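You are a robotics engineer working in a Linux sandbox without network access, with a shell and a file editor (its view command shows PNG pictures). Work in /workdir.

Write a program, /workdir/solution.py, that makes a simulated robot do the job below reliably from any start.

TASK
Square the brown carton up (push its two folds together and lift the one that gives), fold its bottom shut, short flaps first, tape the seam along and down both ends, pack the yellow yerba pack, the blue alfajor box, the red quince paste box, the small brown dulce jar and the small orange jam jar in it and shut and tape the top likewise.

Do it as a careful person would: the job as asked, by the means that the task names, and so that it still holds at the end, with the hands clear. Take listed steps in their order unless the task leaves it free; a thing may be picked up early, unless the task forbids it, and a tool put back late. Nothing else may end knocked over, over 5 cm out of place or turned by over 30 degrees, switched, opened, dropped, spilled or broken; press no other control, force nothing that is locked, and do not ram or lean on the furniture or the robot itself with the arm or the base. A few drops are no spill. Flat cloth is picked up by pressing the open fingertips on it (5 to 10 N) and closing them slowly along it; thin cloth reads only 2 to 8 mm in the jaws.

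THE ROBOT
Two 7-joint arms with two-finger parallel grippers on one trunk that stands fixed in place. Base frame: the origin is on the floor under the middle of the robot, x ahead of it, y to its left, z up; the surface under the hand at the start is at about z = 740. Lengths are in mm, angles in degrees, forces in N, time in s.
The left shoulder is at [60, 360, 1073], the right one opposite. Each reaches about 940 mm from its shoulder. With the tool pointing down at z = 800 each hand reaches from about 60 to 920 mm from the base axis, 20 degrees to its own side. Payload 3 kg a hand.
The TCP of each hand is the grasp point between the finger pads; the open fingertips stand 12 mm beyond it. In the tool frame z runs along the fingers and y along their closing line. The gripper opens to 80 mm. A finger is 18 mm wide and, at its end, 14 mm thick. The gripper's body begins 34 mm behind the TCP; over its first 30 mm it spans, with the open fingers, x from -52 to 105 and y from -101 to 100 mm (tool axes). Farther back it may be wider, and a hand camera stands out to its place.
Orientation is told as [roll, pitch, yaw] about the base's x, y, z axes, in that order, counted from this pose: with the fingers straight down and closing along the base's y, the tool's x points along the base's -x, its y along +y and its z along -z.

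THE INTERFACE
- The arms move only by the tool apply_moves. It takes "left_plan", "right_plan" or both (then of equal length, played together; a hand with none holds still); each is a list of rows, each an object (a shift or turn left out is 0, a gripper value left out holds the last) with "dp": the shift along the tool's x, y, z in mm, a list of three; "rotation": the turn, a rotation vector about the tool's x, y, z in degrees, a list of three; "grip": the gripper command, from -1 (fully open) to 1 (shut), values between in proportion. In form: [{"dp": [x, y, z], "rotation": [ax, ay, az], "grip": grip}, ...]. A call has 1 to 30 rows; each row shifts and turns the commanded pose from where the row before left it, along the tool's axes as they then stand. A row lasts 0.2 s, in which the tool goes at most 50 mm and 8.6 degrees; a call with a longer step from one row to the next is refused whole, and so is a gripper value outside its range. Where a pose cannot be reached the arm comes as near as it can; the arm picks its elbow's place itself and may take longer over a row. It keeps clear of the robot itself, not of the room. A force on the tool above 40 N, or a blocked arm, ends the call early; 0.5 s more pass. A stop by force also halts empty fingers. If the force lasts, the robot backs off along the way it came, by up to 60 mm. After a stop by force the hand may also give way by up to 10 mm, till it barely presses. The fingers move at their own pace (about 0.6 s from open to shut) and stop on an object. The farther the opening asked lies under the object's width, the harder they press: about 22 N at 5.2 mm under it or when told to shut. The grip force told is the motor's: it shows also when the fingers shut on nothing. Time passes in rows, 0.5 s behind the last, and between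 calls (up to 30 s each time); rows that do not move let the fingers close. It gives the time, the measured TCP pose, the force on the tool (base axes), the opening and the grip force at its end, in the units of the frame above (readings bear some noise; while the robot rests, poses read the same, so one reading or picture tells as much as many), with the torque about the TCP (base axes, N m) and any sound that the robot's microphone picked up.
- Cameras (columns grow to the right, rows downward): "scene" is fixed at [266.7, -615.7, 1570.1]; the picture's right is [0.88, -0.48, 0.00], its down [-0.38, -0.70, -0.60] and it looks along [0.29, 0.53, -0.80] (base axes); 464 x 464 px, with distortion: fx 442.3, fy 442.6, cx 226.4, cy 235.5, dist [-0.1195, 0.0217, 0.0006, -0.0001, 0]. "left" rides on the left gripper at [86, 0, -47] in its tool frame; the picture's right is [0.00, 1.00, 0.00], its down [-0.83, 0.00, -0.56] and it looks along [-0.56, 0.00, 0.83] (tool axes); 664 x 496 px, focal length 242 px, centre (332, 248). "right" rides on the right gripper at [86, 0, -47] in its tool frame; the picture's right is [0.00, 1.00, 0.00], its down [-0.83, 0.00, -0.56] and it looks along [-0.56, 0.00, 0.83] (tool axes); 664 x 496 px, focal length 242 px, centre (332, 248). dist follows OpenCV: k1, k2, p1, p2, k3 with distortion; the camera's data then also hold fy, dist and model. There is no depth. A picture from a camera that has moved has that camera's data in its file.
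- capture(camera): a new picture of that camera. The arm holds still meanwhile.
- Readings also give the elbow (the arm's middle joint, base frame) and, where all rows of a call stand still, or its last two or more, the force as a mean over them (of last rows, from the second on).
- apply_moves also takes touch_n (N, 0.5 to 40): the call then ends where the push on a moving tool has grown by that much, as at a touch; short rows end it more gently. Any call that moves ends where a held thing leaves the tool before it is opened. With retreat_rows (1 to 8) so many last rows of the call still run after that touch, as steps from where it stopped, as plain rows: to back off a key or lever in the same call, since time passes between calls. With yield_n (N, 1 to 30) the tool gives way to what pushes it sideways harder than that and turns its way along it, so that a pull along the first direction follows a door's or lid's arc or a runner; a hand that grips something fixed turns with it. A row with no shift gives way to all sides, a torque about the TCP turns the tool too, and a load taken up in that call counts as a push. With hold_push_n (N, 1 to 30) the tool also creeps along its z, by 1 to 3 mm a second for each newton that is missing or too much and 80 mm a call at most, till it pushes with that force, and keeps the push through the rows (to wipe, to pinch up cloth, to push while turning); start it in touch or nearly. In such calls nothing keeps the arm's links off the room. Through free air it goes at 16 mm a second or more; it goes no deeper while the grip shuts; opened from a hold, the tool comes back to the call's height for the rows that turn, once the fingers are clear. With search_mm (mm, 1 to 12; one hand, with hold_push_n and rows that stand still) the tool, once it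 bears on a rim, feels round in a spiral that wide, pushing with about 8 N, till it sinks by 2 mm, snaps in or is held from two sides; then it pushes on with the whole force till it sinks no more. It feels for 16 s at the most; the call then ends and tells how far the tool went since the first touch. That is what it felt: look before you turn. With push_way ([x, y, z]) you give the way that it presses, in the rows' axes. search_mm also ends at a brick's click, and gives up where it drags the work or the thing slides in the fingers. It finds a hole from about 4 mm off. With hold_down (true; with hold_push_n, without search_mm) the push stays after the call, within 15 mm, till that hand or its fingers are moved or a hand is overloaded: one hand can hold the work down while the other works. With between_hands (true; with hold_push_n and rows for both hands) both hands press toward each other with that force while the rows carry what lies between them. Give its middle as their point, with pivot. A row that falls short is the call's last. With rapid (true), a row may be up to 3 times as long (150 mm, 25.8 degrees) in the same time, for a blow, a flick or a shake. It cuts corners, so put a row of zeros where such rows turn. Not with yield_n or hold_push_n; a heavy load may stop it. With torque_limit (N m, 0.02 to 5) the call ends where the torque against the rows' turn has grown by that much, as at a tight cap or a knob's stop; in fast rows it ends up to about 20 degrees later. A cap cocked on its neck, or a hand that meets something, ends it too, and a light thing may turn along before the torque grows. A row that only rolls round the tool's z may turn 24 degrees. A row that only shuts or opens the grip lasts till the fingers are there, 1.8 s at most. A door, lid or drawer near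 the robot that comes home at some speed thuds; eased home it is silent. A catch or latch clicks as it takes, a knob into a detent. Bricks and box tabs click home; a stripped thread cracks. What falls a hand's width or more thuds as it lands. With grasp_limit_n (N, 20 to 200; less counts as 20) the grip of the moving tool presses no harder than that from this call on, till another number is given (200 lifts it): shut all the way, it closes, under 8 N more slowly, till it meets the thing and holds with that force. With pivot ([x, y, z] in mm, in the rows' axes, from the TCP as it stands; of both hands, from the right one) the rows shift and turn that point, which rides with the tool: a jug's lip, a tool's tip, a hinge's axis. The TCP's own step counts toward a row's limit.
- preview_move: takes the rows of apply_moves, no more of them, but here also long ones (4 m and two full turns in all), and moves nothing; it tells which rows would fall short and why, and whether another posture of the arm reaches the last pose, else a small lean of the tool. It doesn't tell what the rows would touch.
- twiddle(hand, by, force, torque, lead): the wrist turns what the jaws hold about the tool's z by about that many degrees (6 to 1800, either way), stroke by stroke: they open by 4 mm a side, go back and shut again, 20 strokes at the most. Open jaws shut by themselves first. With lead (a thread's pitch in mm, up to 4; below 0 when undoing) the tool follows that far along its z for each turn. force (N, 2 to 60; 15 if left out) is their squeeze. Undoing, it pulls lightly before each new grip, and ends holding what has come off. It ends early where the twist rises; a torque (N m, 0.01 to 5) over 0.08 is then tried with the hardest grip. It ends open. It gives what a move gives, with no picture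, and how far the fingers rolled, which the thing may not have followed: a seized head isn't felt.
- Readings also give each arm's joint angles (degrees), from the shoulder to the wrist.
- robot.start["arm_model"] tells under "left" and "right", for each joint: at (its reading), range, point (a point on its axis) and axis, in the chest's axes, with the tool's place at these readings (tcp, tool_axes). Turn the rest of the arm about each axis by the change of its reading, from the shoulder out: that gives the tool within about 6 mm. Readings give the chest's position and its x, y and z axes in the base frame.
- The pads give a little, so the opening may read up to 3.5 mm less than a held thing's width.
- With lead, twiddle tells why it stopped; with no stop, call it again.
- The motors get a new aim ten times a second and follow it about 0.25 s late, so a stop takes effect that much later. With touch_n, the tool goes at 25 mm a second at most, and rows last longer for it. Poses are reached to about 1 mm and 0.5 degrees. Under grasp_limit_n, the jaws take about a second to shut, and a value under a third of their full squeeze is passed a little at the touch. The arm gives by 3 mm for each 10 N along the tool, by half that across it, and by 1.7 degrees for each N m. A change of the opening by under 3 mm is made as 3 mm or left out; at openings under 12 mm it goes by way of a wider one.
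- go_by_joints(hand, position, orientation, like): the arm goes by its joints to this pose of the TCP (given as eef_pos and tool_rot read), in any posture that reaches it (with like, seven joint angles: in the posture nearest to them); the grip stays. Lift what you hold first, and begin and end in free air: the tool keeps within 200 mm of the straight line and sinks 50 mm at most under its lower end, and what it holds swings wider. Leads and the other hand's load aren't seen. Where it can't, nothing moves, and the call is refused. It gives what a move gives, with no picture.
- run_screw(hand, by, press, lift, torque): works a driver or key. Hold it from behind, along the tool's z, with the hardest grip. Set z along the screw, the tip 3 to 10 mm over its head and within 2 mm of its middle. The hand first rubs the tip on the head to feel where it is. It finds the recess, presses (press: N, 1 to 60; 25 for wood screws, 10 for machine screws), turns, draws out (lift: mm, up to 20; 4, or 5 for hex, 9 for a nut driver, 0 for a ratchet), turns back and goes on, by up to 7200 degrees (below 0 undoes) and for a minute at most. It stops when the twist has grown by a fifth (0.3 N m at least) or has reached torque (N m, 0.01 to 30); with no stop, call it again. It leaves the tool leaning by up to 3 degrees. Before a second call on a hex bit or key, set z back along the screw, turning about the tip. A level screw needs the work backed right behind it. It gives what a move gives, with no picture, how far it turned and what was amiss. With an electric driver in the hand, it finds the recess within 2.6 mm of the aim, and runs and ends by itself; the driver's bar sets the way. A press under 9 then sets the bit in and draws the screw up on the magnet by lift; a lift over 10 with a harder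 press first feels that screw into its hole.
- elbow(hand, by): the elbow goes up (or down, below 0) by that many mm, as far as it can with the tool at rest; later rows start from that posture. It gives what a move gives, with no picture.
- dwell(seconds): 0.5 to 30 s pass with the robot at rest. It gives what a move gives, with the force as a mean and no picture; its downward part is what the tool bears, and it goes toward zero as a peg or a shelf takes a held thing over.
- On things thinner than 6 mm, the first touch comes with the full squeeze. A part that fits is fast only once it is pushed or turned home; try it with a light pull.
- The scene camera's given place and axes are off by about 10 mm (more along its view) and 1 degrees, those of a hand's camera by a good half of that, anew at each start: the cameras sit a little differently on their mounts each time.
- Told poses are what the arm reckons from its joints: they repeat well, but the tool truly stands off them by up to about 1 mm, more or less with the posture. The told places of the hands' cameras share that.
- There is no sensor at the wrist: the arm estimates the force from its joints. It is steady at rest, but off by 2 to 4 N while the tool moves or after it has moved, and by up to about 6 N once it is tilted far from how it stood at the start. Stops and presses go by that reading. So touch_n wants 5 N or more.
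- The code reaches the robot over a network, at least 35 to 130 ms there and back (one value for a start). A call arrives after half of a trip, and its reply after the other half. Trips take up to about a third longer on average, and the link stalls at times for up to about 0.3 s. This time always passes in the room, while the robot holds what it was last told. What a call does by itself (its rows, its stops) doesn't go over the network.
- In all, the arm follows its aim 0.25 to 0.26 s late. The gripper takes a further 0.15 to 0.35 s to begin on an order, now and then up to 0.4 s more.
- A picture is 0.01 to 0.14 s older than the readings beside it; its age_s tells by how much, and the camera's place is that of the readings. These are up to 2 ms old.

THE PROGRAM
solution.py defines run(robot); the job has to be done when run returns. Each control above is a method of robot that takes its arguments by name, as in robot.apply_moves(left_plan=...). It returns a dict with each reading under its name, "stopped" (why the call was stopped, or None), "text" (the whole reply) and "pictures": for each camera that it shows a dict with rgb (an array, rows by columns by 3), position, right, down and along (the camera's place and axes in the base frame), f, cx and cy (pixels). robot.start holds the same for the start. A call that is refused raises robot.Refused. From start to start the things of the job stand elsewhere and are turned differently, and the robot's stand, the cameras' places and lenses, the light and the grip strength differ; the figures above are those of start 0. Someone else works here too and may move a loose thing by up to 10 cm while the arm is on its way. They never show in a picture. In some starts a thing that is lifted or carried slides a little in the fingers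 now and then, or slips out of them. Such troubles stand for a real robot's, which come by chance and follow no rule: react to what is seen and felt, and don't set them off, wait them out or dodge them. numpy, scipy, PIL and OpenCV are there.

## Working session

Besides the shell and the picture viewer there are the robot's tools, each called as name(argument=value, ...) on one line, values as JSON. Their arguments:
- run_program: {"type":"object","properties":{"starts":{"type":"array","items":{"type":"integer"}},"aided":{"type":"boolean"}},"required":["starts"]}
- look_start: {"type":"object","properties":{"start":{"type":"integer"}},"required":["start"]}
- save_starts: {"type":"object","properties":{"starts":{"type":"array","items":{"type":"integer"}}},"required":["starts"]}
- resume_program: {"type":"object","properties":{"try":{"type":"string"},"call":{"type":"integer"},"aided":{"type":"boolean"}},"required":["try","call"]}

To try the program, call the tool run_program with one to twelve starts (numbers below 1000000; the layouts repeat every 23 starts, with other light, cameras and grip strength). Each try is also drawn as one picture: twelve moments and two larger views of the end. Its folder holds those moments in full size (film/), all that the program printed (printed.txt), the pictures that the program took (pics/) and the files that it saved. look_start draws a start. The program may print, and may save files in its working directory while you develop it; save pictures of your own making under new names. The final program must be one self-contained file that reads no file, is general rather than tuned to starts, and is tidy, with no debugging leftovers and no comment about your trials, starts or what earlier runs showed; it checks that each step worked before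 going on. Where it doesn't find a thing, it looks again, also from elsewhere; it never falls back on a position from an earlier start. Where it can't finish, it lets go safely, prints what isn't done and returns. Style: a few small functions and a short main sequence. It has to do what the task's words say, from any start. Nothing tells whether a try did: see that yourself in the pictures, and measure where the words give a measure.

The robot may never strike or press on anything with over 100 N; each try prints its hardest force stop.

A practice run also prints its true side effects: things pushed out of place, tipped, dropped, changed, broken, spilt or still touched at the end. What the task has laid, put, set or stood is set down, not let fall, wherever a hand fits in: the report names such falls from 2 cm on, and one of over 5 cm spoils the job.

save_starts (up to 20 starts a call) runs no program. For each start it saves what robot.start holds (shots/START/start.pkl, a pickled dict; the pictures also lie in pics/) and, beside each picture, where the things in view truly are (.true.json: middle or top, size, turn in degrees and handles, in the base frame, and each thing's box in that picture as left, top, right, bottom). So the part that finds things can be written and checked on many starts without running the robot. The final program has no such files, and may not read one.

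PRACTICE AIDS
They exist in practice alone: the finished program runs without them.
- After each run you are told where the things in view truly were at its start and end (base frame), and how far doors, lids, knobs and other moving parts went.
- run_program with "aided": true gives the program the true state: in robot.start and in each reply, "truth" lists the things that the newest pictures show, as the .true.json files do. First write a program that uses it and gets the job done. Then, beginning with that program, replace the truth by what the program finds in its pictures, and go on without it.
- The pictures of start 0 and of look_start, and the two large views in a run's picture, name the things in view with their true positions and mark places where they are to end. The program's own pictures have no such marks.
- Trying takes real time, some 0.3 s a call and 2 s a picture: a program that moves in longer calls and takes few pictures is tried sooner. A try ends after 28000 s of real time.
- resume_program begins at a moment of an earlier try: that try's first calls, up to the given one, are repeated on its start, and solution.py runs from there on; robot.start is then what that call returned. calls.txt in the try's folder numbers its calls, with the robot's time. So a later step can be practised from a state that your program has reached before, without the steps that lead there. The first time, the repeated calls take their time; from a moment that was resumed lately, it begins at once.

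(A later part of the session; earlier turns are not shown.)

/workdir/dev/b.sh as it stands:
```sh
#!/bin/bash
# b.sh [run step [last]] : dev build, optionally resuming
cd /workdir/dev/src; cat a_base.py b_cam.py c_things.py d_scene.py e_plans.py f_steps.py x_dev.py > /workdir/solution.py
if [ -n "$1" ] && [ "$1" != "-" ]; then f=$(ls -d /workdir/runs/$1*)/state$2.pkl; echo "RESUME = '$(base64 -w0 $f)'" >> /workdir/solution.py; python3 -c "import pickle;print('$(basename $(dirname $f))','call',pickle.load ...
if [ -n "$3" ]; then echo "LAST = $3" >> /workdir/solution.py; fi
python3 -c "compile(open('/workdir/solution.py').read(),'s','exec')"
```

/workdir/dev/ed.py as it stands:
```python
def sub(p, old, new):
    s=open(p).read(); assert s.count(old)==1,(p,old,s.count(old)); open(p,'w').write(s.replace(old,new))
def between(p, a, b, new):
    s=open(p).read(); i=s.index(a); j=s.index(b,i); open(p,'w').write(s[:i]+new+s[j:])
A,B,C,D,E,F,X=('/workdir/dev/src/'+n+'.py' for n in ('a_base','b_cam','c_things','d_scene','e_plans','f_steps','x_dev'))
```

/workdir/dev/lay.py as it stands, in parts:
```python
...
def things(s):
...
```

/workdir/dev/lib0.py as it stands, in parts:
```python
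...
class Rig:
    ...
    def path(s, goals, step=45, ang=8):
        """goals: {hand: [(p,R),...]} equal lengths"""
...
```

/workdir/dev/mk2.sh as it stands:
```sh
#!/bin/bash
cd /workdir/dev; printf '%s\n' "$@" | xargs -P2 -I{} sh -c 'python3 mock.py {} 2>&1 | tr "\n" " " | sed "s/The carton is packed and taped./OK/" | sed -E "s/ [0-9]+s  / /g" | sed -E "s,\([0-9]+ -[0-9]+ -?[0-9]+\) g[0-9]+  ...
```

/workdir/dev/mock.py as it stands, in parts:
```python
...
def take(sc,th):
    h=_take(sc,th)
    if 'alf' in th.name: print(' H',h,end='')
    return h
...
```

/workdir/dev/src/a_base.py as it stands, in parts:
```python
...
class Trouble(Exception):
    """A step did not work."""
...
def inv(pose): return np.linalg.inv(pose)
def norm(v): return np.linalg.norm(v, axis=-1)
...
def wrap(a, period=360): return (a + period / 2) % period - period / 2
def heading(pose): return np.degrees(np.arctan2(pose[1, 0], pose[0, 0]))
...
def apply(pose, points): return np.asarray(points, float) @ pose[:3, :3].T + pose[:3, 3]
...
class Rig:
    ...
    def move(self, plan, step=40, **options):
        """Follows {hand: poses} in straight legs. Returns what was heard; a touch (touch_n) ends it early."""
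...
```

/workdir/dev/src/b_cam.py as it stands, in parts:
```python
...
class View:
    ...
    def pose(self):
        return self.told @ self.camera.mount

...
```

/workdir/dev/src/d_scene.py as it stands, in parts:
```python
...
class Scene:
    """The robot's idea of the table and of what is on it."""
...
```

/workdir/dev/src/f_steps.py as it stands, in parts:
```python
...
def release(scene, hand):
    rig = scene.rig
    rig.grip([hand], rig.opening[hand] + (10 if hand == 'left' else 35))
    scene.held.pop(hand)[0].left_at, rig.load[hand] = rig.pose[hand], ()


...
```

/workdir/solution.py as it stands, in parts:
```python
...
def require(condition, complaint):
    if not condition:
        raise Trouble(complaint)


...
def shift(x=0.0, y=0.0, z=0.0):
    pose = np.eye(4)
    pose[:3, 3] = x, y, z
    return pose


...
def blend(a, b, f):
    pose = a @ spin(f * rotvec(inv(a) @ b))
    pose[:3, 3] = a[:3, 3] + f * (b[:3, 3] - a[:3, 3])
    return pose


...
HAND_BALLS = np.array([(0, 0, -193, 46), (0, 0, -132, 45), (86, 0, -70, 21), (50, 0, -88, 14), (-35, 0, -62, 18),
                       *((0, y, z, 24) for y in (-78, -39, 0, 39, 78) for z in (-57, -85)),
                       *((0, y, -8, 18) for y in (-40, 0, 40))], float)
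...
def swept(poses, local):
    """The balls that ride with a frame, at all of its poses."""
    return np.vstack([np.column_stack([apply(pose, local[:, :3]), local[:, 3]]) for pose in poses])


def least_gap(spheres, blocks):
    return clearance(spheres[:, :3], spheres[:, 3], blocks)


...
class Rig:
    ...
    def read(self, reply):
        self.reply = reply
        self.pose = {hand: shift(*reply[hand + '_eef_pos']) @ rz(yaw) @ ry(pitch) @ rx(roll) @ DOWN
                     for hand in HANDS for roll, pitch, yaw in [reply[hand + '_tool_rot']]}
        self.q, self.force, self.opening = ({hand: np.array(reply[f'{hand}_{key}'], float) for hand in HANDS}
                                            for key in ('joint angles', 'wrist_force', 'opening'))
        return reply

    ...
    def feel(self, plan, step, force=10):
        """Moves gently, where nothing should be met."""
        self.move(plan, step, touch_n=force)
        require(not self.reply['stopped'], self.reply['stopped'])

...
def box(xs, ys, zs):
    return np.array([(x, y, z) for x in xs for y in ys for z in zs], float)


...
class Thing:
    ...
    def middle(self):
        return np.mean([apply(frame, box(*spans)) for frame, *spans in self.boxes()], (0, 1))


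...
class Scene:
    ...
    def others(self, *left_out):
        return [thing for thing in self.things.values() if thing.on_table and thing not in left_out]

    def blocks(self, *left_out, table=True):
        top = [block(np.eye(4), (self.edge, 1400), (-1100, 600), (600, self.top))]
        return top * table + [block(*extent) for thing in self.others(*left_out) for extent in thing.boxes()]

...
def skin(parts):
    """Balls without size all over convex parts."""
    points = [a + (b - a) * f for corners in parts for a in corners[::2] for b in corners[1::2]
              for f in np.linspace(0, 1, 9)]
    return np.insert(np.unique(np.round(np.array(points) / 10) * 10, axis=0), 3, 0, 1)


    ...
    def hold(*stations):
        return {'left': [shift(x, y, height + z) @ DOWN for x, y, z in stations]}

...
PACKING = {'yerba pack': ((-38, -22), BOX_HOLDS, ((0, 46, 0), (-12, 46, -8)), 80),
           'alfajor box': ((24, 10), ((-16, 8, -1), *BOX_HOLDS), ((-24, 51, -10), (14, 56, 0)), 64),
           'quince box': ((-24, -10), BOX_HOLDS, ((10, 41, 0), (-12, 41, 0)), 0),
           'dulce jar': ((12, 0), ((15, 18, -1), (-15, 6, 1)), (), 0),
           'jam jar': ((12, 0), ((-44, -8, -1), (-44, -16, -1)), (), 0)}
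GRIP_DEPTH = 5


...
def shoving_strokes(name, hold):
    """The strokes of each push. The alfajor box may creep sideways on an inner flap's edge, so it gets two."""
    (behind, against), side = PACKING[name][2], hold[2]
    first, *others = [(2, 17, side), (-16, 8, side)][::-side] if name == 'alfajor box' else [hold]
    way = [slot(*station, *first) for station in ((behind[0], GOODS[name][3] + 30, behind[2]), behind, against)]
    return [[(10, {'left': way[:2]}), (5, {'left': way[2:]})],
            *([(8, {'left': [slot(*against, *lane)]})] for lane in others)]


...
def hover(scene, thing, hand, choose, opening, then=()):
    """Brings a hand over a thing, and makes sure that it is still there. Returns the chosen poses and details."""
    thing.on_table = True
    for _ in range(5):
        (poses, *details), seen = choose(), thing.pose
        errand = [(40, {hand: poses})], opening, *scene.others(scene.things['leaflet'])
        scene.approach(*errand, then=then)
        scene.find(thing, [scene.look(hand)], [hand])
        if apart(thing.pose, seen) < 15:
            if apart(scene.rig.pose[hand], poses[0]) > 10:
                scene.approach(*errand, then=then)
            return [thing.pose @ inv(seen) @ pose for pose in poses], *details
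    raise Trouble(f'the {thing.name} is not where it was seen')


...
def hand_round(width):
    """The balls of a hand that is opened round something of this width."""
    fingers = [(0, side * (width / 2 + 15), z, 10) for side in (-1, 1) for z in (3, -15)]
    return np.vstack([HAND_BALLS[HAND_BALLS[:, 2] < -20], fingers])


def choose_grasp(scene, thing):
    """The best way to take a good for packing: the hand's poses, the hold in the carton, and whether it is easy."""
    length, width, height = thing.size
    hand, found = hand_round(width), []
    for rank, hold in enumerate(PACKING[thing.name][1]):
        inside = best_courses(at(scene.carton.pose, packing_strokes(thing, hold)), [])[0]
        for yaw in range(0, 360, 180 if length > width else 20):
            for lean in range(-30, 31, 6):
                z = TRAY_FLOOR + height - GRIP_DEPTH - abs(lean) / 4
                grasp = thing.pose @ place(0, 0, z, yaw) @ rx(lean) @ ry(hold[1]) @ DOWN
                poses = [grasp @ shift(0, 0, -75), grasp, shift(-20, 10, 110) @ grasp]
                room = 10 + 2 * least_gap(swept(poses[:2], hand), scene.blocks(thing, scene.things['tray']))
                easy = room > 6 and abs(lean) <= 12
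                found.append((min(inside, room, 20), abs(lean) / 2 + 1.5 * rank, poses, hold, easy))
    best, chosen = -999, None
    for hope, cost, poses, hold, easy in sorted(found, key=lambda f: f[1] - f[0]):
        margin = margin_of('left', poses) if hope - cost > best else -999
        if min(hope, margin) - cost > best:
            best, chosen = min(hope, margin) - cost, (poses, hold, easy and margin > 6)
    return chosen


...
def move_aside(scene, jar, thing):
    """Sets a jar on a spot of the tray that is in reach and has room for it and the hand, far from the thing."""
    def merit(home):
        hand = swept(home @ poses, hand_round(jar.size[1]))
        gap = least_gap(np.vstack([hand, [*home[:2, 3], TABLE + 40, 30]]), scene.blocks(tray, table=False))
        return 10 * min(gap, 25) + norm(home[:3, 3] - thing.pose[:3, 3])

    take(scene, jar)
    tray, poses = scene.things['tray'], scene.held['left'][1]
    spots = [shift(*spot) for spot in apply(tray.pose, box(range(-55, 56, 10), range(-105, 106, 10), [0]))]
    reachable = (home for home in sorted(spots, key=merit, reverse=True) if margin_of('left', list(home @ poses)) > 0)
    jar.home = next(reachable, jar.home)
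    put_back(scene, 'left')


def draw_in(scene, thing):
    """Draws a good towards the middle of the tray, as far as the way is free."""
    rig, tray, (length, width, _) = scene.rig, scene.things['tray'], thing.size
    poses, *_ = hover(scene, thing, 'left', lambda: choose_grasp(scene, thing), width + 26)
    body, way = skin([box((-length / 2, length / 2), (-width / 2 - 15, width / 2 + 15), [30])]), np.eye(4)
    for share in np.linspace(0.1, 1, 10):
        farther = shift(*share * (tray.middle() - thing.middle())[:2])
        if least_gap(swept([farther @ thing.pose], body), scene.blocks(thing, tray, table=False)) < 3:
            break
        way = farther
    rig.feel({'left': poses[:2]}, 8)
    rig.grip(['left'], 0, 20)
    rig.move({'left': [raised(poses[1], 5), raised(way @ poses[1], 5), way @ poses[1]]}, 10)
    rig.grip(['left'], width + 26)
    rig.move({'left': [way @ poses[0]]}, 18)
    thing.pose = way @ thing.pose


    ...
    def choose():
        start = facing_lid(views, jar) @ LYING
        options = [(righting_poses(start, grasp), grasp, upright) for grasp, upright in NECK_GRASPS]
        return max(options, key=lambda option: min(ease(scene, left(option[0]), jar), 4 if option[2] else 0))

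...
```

View /tmp/m.png

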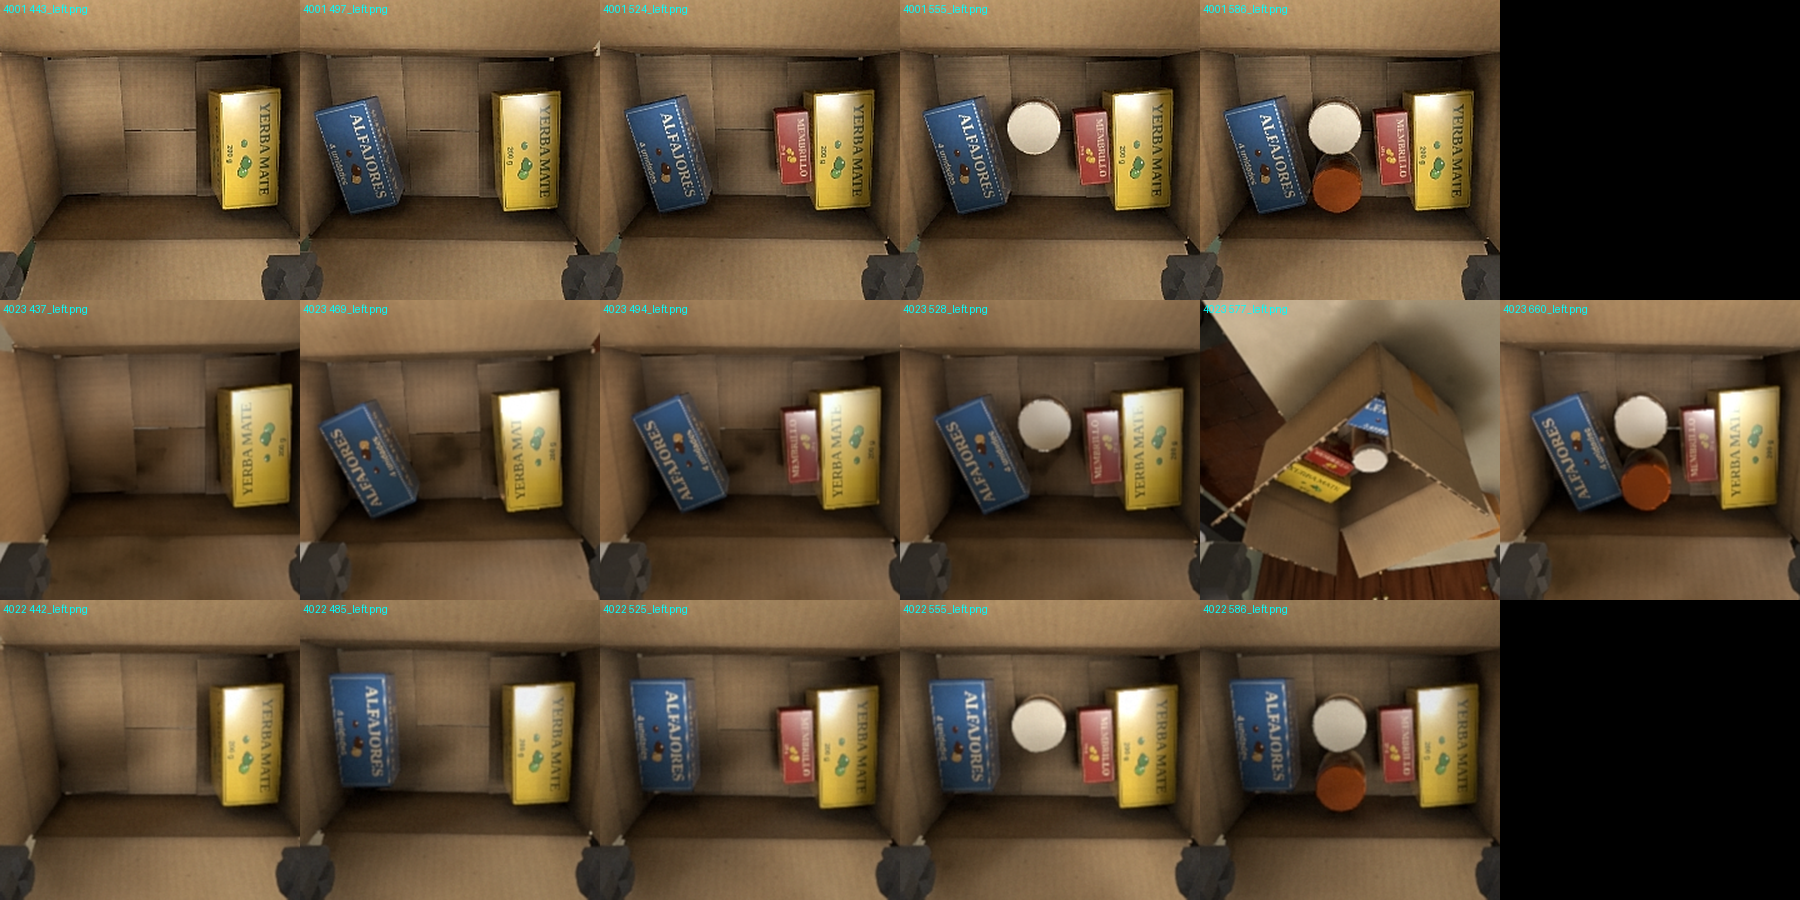

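```bash
cd /workdir/dev && rm -rf bak111 && cp -r src bak111 && cp /workdir/solution.py /workdir/dev/solution_111.py && grep -n -A8 "^def skin" src/*.py; grep -h "^H alfajor" /workdir/runs/{09,10}*_start*/log.txt 2>/dev/null | cut -d')' -f1 | sort | uniq -c
python3 - <<'EOF'
import sys; sys.path.insert(0,'/workdir/dev')
from ed import *
sub(E, "GRIP_DEPTH = 5\n", """# the holds for pushing the alfajor box, by side; it may creep sideways on an inner flap's edge, so it gets several
ALFAJOR_PUSHES = {-1: ((2, 17, -1), (-16, 8, -1), (-38, -8, -1)), 1: ((-16, 8, 1), (2, 17, 1))}
GRIP_DEPTH = 5
LIFT = shift(-20, 10, 110)          # up from the tray, and a little towards the left shoulder
""")
sub(E, '''    """The strokes of each push. The alfajor box may creep sideways on an inner flap's edge, so it gets two."""
    (behind, against), side = PACKING[name][2], hold[2]
    first, *others = [(2, 17, side), (-16, 8, side)][::-side] if name == 'alfajor box' else [hold]
''', '''    """The strokes of each push."""
    behind, against = PACKING[name][2]
    first, *others = ALFAJOR_PUSHES[hold[2]] if name == 'alfajor box' else [hold]
''')
sub(F, '''def choose_grasp(scene, thing):
    """The best way to take a good for packing: the hand's poses, the hold in the carton, and whether it is easy."""
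    length, width, height = thing.size
    hand, found = hand_round(width), []
''', '''def way_in(scene, thing, beside=0):
    """The shift of a good towards the middle of the tray, as far as there is room for it, and that much beside it."""
    tray, (length, width, _) = scene.things['tray'], thing.size
    body, way = skin([box((-length / 2, length / 2), (-width / 2 - beside, width / 2 + beside), [30])]), np.eye(4)
    for share in np.linspace(0.1, 1, 10):
        farther = shift(*share * (tray.middle() - thing.middle())[:2])
        if least_gap(swept([farther @ thing.pose], body), scene.blocks(thing, tray, table=False)) < 3:
            break
        way = farther
    return way


def choose_grasp(scene, thing):
    """The best way to take a good for packing: the hand's poses, the hold in the carton, and whether it is easy.

    A jar, which is glass and can roll, is lifted away from the tray's rim and the table's edge.
    """
    length, width, height = thing.size
    hand, lift, found = hand_round(width), LIFT if length > width else LIFT @ way_in(scene, thing), []
''')
sub(F, '''                poses = [grasp @ shift(0, 0, -75), grasp, shift(-20, 10, 110) @ grasp]
                room = 10 + 2 * least_gap(swept(poses[:2], hand), scene.blocks(thing, scene.things['tray']))
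''', '''                poses = [grasp @ shift(0, 0, -75), grasp, lift @ grasp]
                spheres = swept([*poses, blend(*poses[1:], 0.5)], hand)
                room = 10 + 2 * least_gap(spheres, scene.blocks(thing, scene.things['tray']))
''')
sub(F, '''    tray, poses = scene.things['tray'], scene.held['left'][1]
    spots =''', '''    tray, poses = scene.things['tray'], scene.held['left'][1]
    poses[1] = LIFT @ poses[0]
    spots =''')
between(F, '''    rig, tray, (length, width, _) = scene.rig, scene.things['tray'], thing.size
    poses, *_ = hover''', "    rig.feel({'left': poses[:2]}, 8)", '''    rig, width = scene.rig, thing.size[1]
    poses, *_ = hover(scene, thing, 'left', lambda: choose_grasp(scene, thing), width + 26)
    way = way_in(scene, thing, 15)
''')
sub(F, '''    thing.on_table = True
    for _ in range(5):
        (poses, *details), seen = choose(), thing.pose
        errand = [(40, {hand: poses})], opening, *scene.others(scene.things['leaflet'])
''', '''    thing.on_table, near = True, scene.others(scene.things['leaflet'])
    for _ in range(5):
        (poses, *details), seen = choose(), thing.pose
        require(least_gap(swept(poses, HAND_BALLS), scene.blocks(thing, *near, table=False)) > -15,
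                f'the leaflet is in the way of the {thing.name}')
        errand = [(40, {hand: poses})], opening, thing, *near
''')
EOF
awk 'length>120{print FILENAME": "FNR": "length}' src/[a-f]_*.py; cat mk2.sh; export OMP_NUM_THREADS=1; ./b.sh - && timeout 560 ./mk2.sh 3 17 21 2>&1 | tail -12 | cut -c1-250
```

```text
src/e_plans.py:5:def skin(parts):
src/e_plans.py-6-    """Balls without size all over convex parts."""
src/e_plans.py-7-    points = [a + (b - a) * f for corners in parts for a in corners[::2] for b in corners[1::2]
src/e_plans.py-8-              for f in np.linspace(0, 1, 9)]
src/e_plans.py-9-    return np.insert(np.unique(np.round(np.array(points) / 10) * 10, axis=0), 3, 0, 1)
src/e_plans.py-10-
src/e_plans.py-11-
src/e_plans.py-12-def drag_strokes(start, end):
src/e_plans.py-13-    """The open right fingertips press on the flat carton and draw it along."""
     39 H alfajor box (-16, 8, -1
#!/bin/bash
cd /workdir/dev; printf '%s\n' "$@" | xargs -P2 -I{} sh -c 'python3 mock.py {} 2>&1 | tr "\n" " " | sed "s/The carton is packed and taped./OK/" | sed -E "s/ [0-9]+s  / /g" | sed -E "s,\([0-9]+ -[0-9]+ -?[0-9]+\) g[0-9]+ m\[[12][0-9]\,[123][0-9]\],,g" | cut -c1-420; echo' | grep --line-buffered .
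17 200  (441 -176 -18) g22 m[8,11] (441 -176 -18) g22 m[8,11]   1s cage1:30/206 J6 J6  (446 -221 18) g20 m[9] 3s cage2:16/76  (458 -130 50) g23 m[22,27,14,32,26] 1s cage0:32/141 H (-16, 8, -1) J15 J17 J17OK {} 16s 
3 400      5s cage1:30/196  (595 -255 -8) g8 m[4] 1s cage2:19/140  (548 -241 28) g31 m[18,29,19,32,22] 3s cage0:28/121 H (-16, 8, -1)OK {} 18s 
21 498  (628 -51 -20) g39 m[30,27] (628 -51 -20) g39 m[30,27]  (600 -166 20) g130 m[6,30] 63s cage1:28/233  (643 -109 1) g27 m[28] 1s cage2:20/161  (603 -176 21) g66 m[12,30,14,32,19] 76s cage0:33/153 H (-16, 8, -1) J14 [jam 0 l18]OK {} 150s 
```

```bash
cd /workdir/dev && export OMP_NUM_THREADS=1; head -12 mock.py | cut -c1-160; (./mk2.sh 0 1 2 4 5 6 7 8 9 10 11 12 13 14 15 16 18 19 20 22 > /tmp/mk.txt 2>&1 &) ; cat > /tmp/r6.py <<'EOF'
IN_HAND = False
def show(spy, tag, name):
    spy.capture(camera='left'); t = spy.T[TRUE[name]]; log('OBJ', spy.n, tag, name, t['centre'], t['yaw'], t['tilt'], t['foot_top_z'], 'age', spy.n - spy.seen[TRUE[name]])
_pack, _pick_up, DONE = pack, pick_up, set()
def pick_up(scene, thing, hand, poses, *a):
    if hand == 'left': log('LIFT', thing.name, np.round((poses[-1] - poses[-2])[:3, 3]), 'from', np.round(apply(inv(scene.things['tray'].pose), thing.pose[:3, 3])[:2]))
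    _pick_up(scene, thing, hand, poses, *a)
def pack(scene, name):
    rig = scene.rig
    if name == 'jam jar' and name not in DONE and norm(scene.things['tray'].pose[:2, 3] - [499, 152]) < 10:
        DONE.add(name); scene.begun.add(name); take(scene, scene.things[name]); p = rig.pose['left'].copy(); p[1, 3] = scene.table[:, 1].max() + 70
        rig.move({'left': [p]}, 20); release(scene, 'left'); raise Trouble('dropped on purpose')
    _pack(scene, name)
    if name == 'alfajor box':
        show(rig.robot, 'packed', name); t = rig.robot.T[TRUE[name]]; log('ALF', np.round(apply(inv(scene.carton.pose), t['centre'])), round(wrap(t['yaw'] - heading(scene.carton.pose) - 90, 180)))
_identify = Scene.identify
def identify(self, forms):
    self.qs = []
    try: r = _identify(self, forms)
    finally: log('Q', forms[0].name, self.qs)
    log('ID', forms.index(r[0]), np.round([*r[0].pose[:2, 3], heading(r[0].pose)]))
    return r
Scene.identify = identify
STEPS = [(n, pack if s is _pack else s, *d) for n, s, *d in STEPS]
LAST = 15
EOF
sleep 500; cat /tmp/mk.txt | sed -E 's/^([0-9]+) .*cage0[^ ]* /\1 /' | cut -c1-140
```

```text
import sys,json,time,numpy as np
SRC='/workdir/dev/src/'
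for f in ('a_base','b_cam','c_things','d_scene','e_plans','f_steps'): exec(compile(open(SRC+f+'.py').read(),f,'exec'))
np.set_printoptions(suppress=True,precision=1,linewidth=200)
import pickle,warnings; warnings.simplefilter('ignore')
LAY=json.load(open('/workdir/dev/layouts.json'))
class Mock:
    class Refused(Exception): pass
    def __init__(s,start):
        S=pickle.load(open(f'/workdir/shots/{start}/start.pkl','rb')); s.q={h:np.array(S[h+'_joint angles']) for h in HANDS}
        s.p={h:sided(h,joint_frames(s.q[h][None])[0,-1]) for h in HANDS}; s.o={h:80. for h in HANDS}; s.start=s.rep(); s.n=0; s.low=99
    def rep(s,stop=None):
0 J11 H (-16, 8, -1) J12 J13 J14 J15OK {'6:lim': 7} 17s 
2 [alf 1 l12] H (-16, 8, -1)OK {} 20s 
4 H (-16, 8, -1) [dul 0 l24] J14 [dul 0 l18] J15 J17OK {} 93s 
1 J11 H (-16, 8, -1) J12 [qui 0 l12] [qui 0 l-24] [qui 0 l18] J13 J14 J15OK {} 157s 
6 J11 H (-16, 8, -1) J12 J13 J14 J15OK {} 50s 
5 H (-16, 8, -1)OK {} 94s 
7 H (-16, 8, -1)OK {} 28s 
9 J11 H (-16, 8, -1) J12 J13 J14 J15OK {} 14s 
8 H (-16, 8, -1) J13OK {} 29s 
10 H (-16, 8, -1)OK {} 15s 
11 H (-16, 8, -1) J12 J14 J15OK {} 26s 
12 J11 H (-16, 8, -1) J12 J13 J14OK {} 29s 
14 H (-16, 8, -1) J14 J15OK {} 21s 
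15 H (-16, 8, -1) J12OK {} 22s 
13 J11 H (-16, 8, -1) J13 J14 J15OK {} 87s 
16 J11 H (-8, 12, -1) J12 J13 J14OK {} 28s 
18 H (-16, 8, -1) [qui 0 l-24] [qui 0 l-30] [qui 0 l0] J13 J14 J15OK {} 17s 
19 J11 H (-16, 8, -1) J12 J13 J15OK {} 26s 
22 [alf 0 l-30] H (-16, 8, -1) J14 J15OK {} 25s 
20 J11 H (-16, 8, -1) J12 J13 J14 J15OK {} 45s 
```

```bash
cd /workdir/dev; ls; cat fin.sh; cat b.sh; echo ----; cat /tmp/r6.py; echo ----; diff -r src bak111 | head -150; md5sum /workdir/solution.py solution_111.py
```

```text
a.png
addlay.py
aik.py
aik0.py
b.png
b.sh
bak068
bak074
bak079
bak082
bak093
bak094
bak095
bak103
bak109
bak111
c1.py
c2.py
c3.py
c4.py
c5.py
cam.py
clamp0.py
cmp.py
cs.py
e1.py
e10.py
e11.py
e12.py
e13.py
e14.py
e15.py
e16.py
e17.py
e18.py
e19.py
e2.py
e3.py
e4.py
e5.py
e6.py
e6.sh
e7.py
e8.py
e9.py
ed.py
exp1.py
exp2.py
exp3.py
exp4.py
exp5.py
exp6.py
fin.sh
fl.py
fl2.py
flap0.py
g1.py
g10.py
g11.py
g12.py
g13.py
g14.py
g15.py
g16.py
g2.py
g3.py
g4.py
g5.py
g6.py
g7.py
g8.py
g9.py
gun0.py
k1.py
k10.py
k11.py
k12.py
k2.py
k3.py
k4.py
k5.py
k6.py
k7.py
k8.py
k9.py
kin.py
lay.py
layouts.json
lg.sh
lib0.py
m0.png
m1.png
m1.txt
m2.txt
mk.sh
mk2.sh
mklay.py
mock.py
mont.py
mounts034.pkl
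p0.py
p1.py
p2.py
p3.py
p4.py
p5.py
p6.py
p7.py
p8.py
pk.py
q1.py
q2.py
q3.py
q4.py
q5.py
q6.py
q7.py
q8.py
q9.py
rp.py
s1.py
sites
sites.py
solution_111.py
src
t.py
t1.py
tape0.py
tp.py
tr.py
v.py
v1.py
v2.py
v3.py
v4.py
v5.py
v6.py
variant.txt
vf.py
#!/bin/bash
cd /workdir/dev/src; cat a_base.py b_cam.py c_things.py d_scene.py e_plans.py f_steps.py > /workdir/solution.py
python3 -c "compile(open('/workdir/solution.py').read(),'s','exec')"; wc -l /workdir/solution.py; md5sum /workdir/solution.py
#!/bin/bash
# b.sh [run step [last]] : dev build, optionally resuming
cd /workdir/dev/src; cat a_base.py b_cam.py c_things.py d_scene.py e_plans.py f_steps.py x_dev.py > /workdir/solution.py
if [ -n "$1" ] && [ "$1" != "-" ]; then f=$(ls -d /workdir/runs/$1*)/state$2.pkl; echo "RESUME = '$(base64 -w0 $f)'" >> /workdir/solution.py; python3 -c "import pickle;print('$(basename $(dirname $f))','call',pickle.load(open('$f','rb'))['n'])"; fi
if [ -n "$3" ]; then echo "LAST = $3" >> /workdir/solution.py; fi
python3 -c "compile(open('/workdir/solution.py').read(),'s','exec')"
----
IN_HAND = False
def show(spy, tag, name):
    spy.capture(camera='left'); t = spy.T[TRUE[name]]; log('OBJ', spy.n, tag, name, t['centre'], t['yaw'], t['tilt'], t['foot_top_z'], 'age', spy.n - spy.seen[TRUE[name]])
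_pack, _pick_up, DONE = pack, pick_up, set()
def pick_up(scene, thing, hand, poses, *a):
    if hand == 'left': log('LIFT', thing.name, np.round((poses[-1] - poses[-2])[:3, 3]), 'from', np.round(apply(inv(scene.things['tray'].pose), thing.pose[:3, 3])[:2]))
    _pick_up(scene, thing, hand, poses, *a)
def pack(scene, name):
    rig = scene.rig
    if name == 'jam jar' and name not in DONE and norm(scene.things['tray'].pose[:2, 3] - [499, 152]) < 10:
        DONE.add(name); scene.begun.add(name); take(scene, scene.things[name]); p = rig.pose['left'].copy(); p[1, 3] = scene.table[:, 1].max() + 70
        rig.move({'left': [p]}, 20); release(scene, 'left'); raise Trouble('dropped on purpose')
    _pack(scene, name)
    if name == 'alfajor box':
        show(rig.robot, 'packed', name); t = rig.robot.T[TRUE[name]]; log('ALF', np.round(apply(inv(scene.carton.pose), t['centre'])), round(wrap(t['yaw'] - heading(scene.carton.pose) - 90, 180)))
_identify = Scene.identify
def identify(self, forms):
    self.qs = []
    try: r = _identify(self, forms)
    finally: log('Q', forms[0].name, self.qs)
    log('ID', forms.index(r[0]), np.round([*r[0].pose[:2, 3], heading(r[0].pose)]))
    return r
Scene.identify = identify
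STEPS = [(n, pack if s is _pack else s, *d) for n, s, *d in STEPS]
LAST = 15
----
diff -r src/e_plans.py bak111/e_plans.py
236,237d235
< # the holds for pushing the alfajor box, by side; it may creep sideways on an inner flap's edge, so it gets several
< ALFAJOR_PUSHES = {-1: ((2, 17, -1), (-16, 8, -1), (-38, -8, -1)), 1: ((-16, 8, 1), (2, 17, 1))}
239d236
< LIFT = shift(-20, 10, 110)          # up from the tray, and a little towards the left shoulder
259,261c256,258
<     """The strokes of each push."""
<     behind, against = PACKING[name][2]
<     first, *others = ALFAJOR_PUSHES[hold[2]] if name == 'alfajor box' else [hold]
---
>     """The strokes of each push. The alfajor box may creep sideways on an inner flap's edge, so it gets two."""
>     (behind, against), side = PACKING[name][2], hold[2]
>     first, *others = [(2, 17, side), (-16, 8, side)][::-side] if name == 'alfajor box' else [hold]
diff -r src/f_steps.py bak111/f_steps.py
156c156
<     thing.on_table, near = True, scene.others(scene.things['leaflet'])
---
>     thing.on_table = True
159,161c159
<         require(least_gap(swept(poses, HAND_BALLS), scene.blocks(thing, *near, table=False)) > -15,
<                 f'the leaflet is in the way of the {thing.name}')
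<         errand = [(40, {hand: poses})], opening, thing, *near
---
>         errand = [(40, {hand: poses})], opening, *scene.others(scene.things['leaflet'])
332,343d329
< def way_in(scene, thing, beside=0):
<     """The shift of a good towards the middle of the tray, as far as there is room for it, and that much beside it."""
<     tray, (length, width, _) = scene.things['tray'], thing.size
<     body, way = skin([box((-length / 2, length / 2), (-width / 2 - beside, width / 2 + beside), [30])]), np.eye(4)
<     for share in np.linspace(0.1, 1, 10):
<         farther = shift(*share * (tray.middle() - thing.middle())[:2])
<         if least_gap(swept([farther @ thing.pose], body), scene.blocks(thing, tray, table=False)) < 3:
<             break
<         way = farther
<     return way
< 
< 
345,348c331
<     """The best way to take a good for packing: the hand's poses, the hold in the carton, and whether it is easy.
< 
<     A jar, which is glass and can roll, is lifted away from the tray's rim and the table's edge.
<     """
---
>     """The best way to take a good for packing: the hand's poses, the hold in the carton, and whether it is easy."""
350c333
<     hand, lift, found = hand_round(width), LIFT if length > width else LIFT @ way_in(scene, thing), []
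---
>     hand, found = hand_round(width), []
357,359c340,341
<                 poses = [grasp @ shift(0, 0, -75), grasp, lift @ grasp]
<                 spheres = swept([*poses, blend(*poses[1:], 0.5)], hand)
<                 room = 10 + 2 * least_gap(spheres, scene.blocks(thing, scene.things['tray']))
---
>                 poses = [grasp @ shift(0, 0, -75), grasp, shift(-20, 10, 110) @ grasp]
>                 room = 10 + 2 * least_gap(swept(poses[:2], hand), scene.blocks(thing, scene.things['tray']))
388d369
<     poses[1] = LIFT @ poses[0]
397c378
<     rig, width = scene.rig, thing.size[1]
---
>     rig, tray, (length, width, _) = scene.rig, scene.things['tray'], thing.size
399c380,385
<     way = way_in(scene, thing, 15)
---
>     body, way = skin([box((-length / 2, length / 2), (-width / 2 - 15, width / 2 + 15), [30])]), np.eye(4)
>     for share in np.linspace(0.1, 1, 10):
>         farther = shift(*share * (tray.middle() - thing.middle())[:2])
>         if least_gap(swept([farther @ thing.pose], body), scene.blocks(thing, tray, table=False)) < 3:
>             break
>         way = farther
3881f426b188a78bc258067f1620939b  /workdir/solution.py
cbf6f988190069c7aa09abcb89c9b30e  solution_111.py
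```

```bash
cd /workdir/dev && ./b.sh - && cat /tmp/r6.py >> /workdir/solution.py && python3 -c "compile(open('/workdir/solution.py').read(),'s','exec')" && wc -l /workdir/solution.py
```

```text
1963 /workdir/solution.py
```

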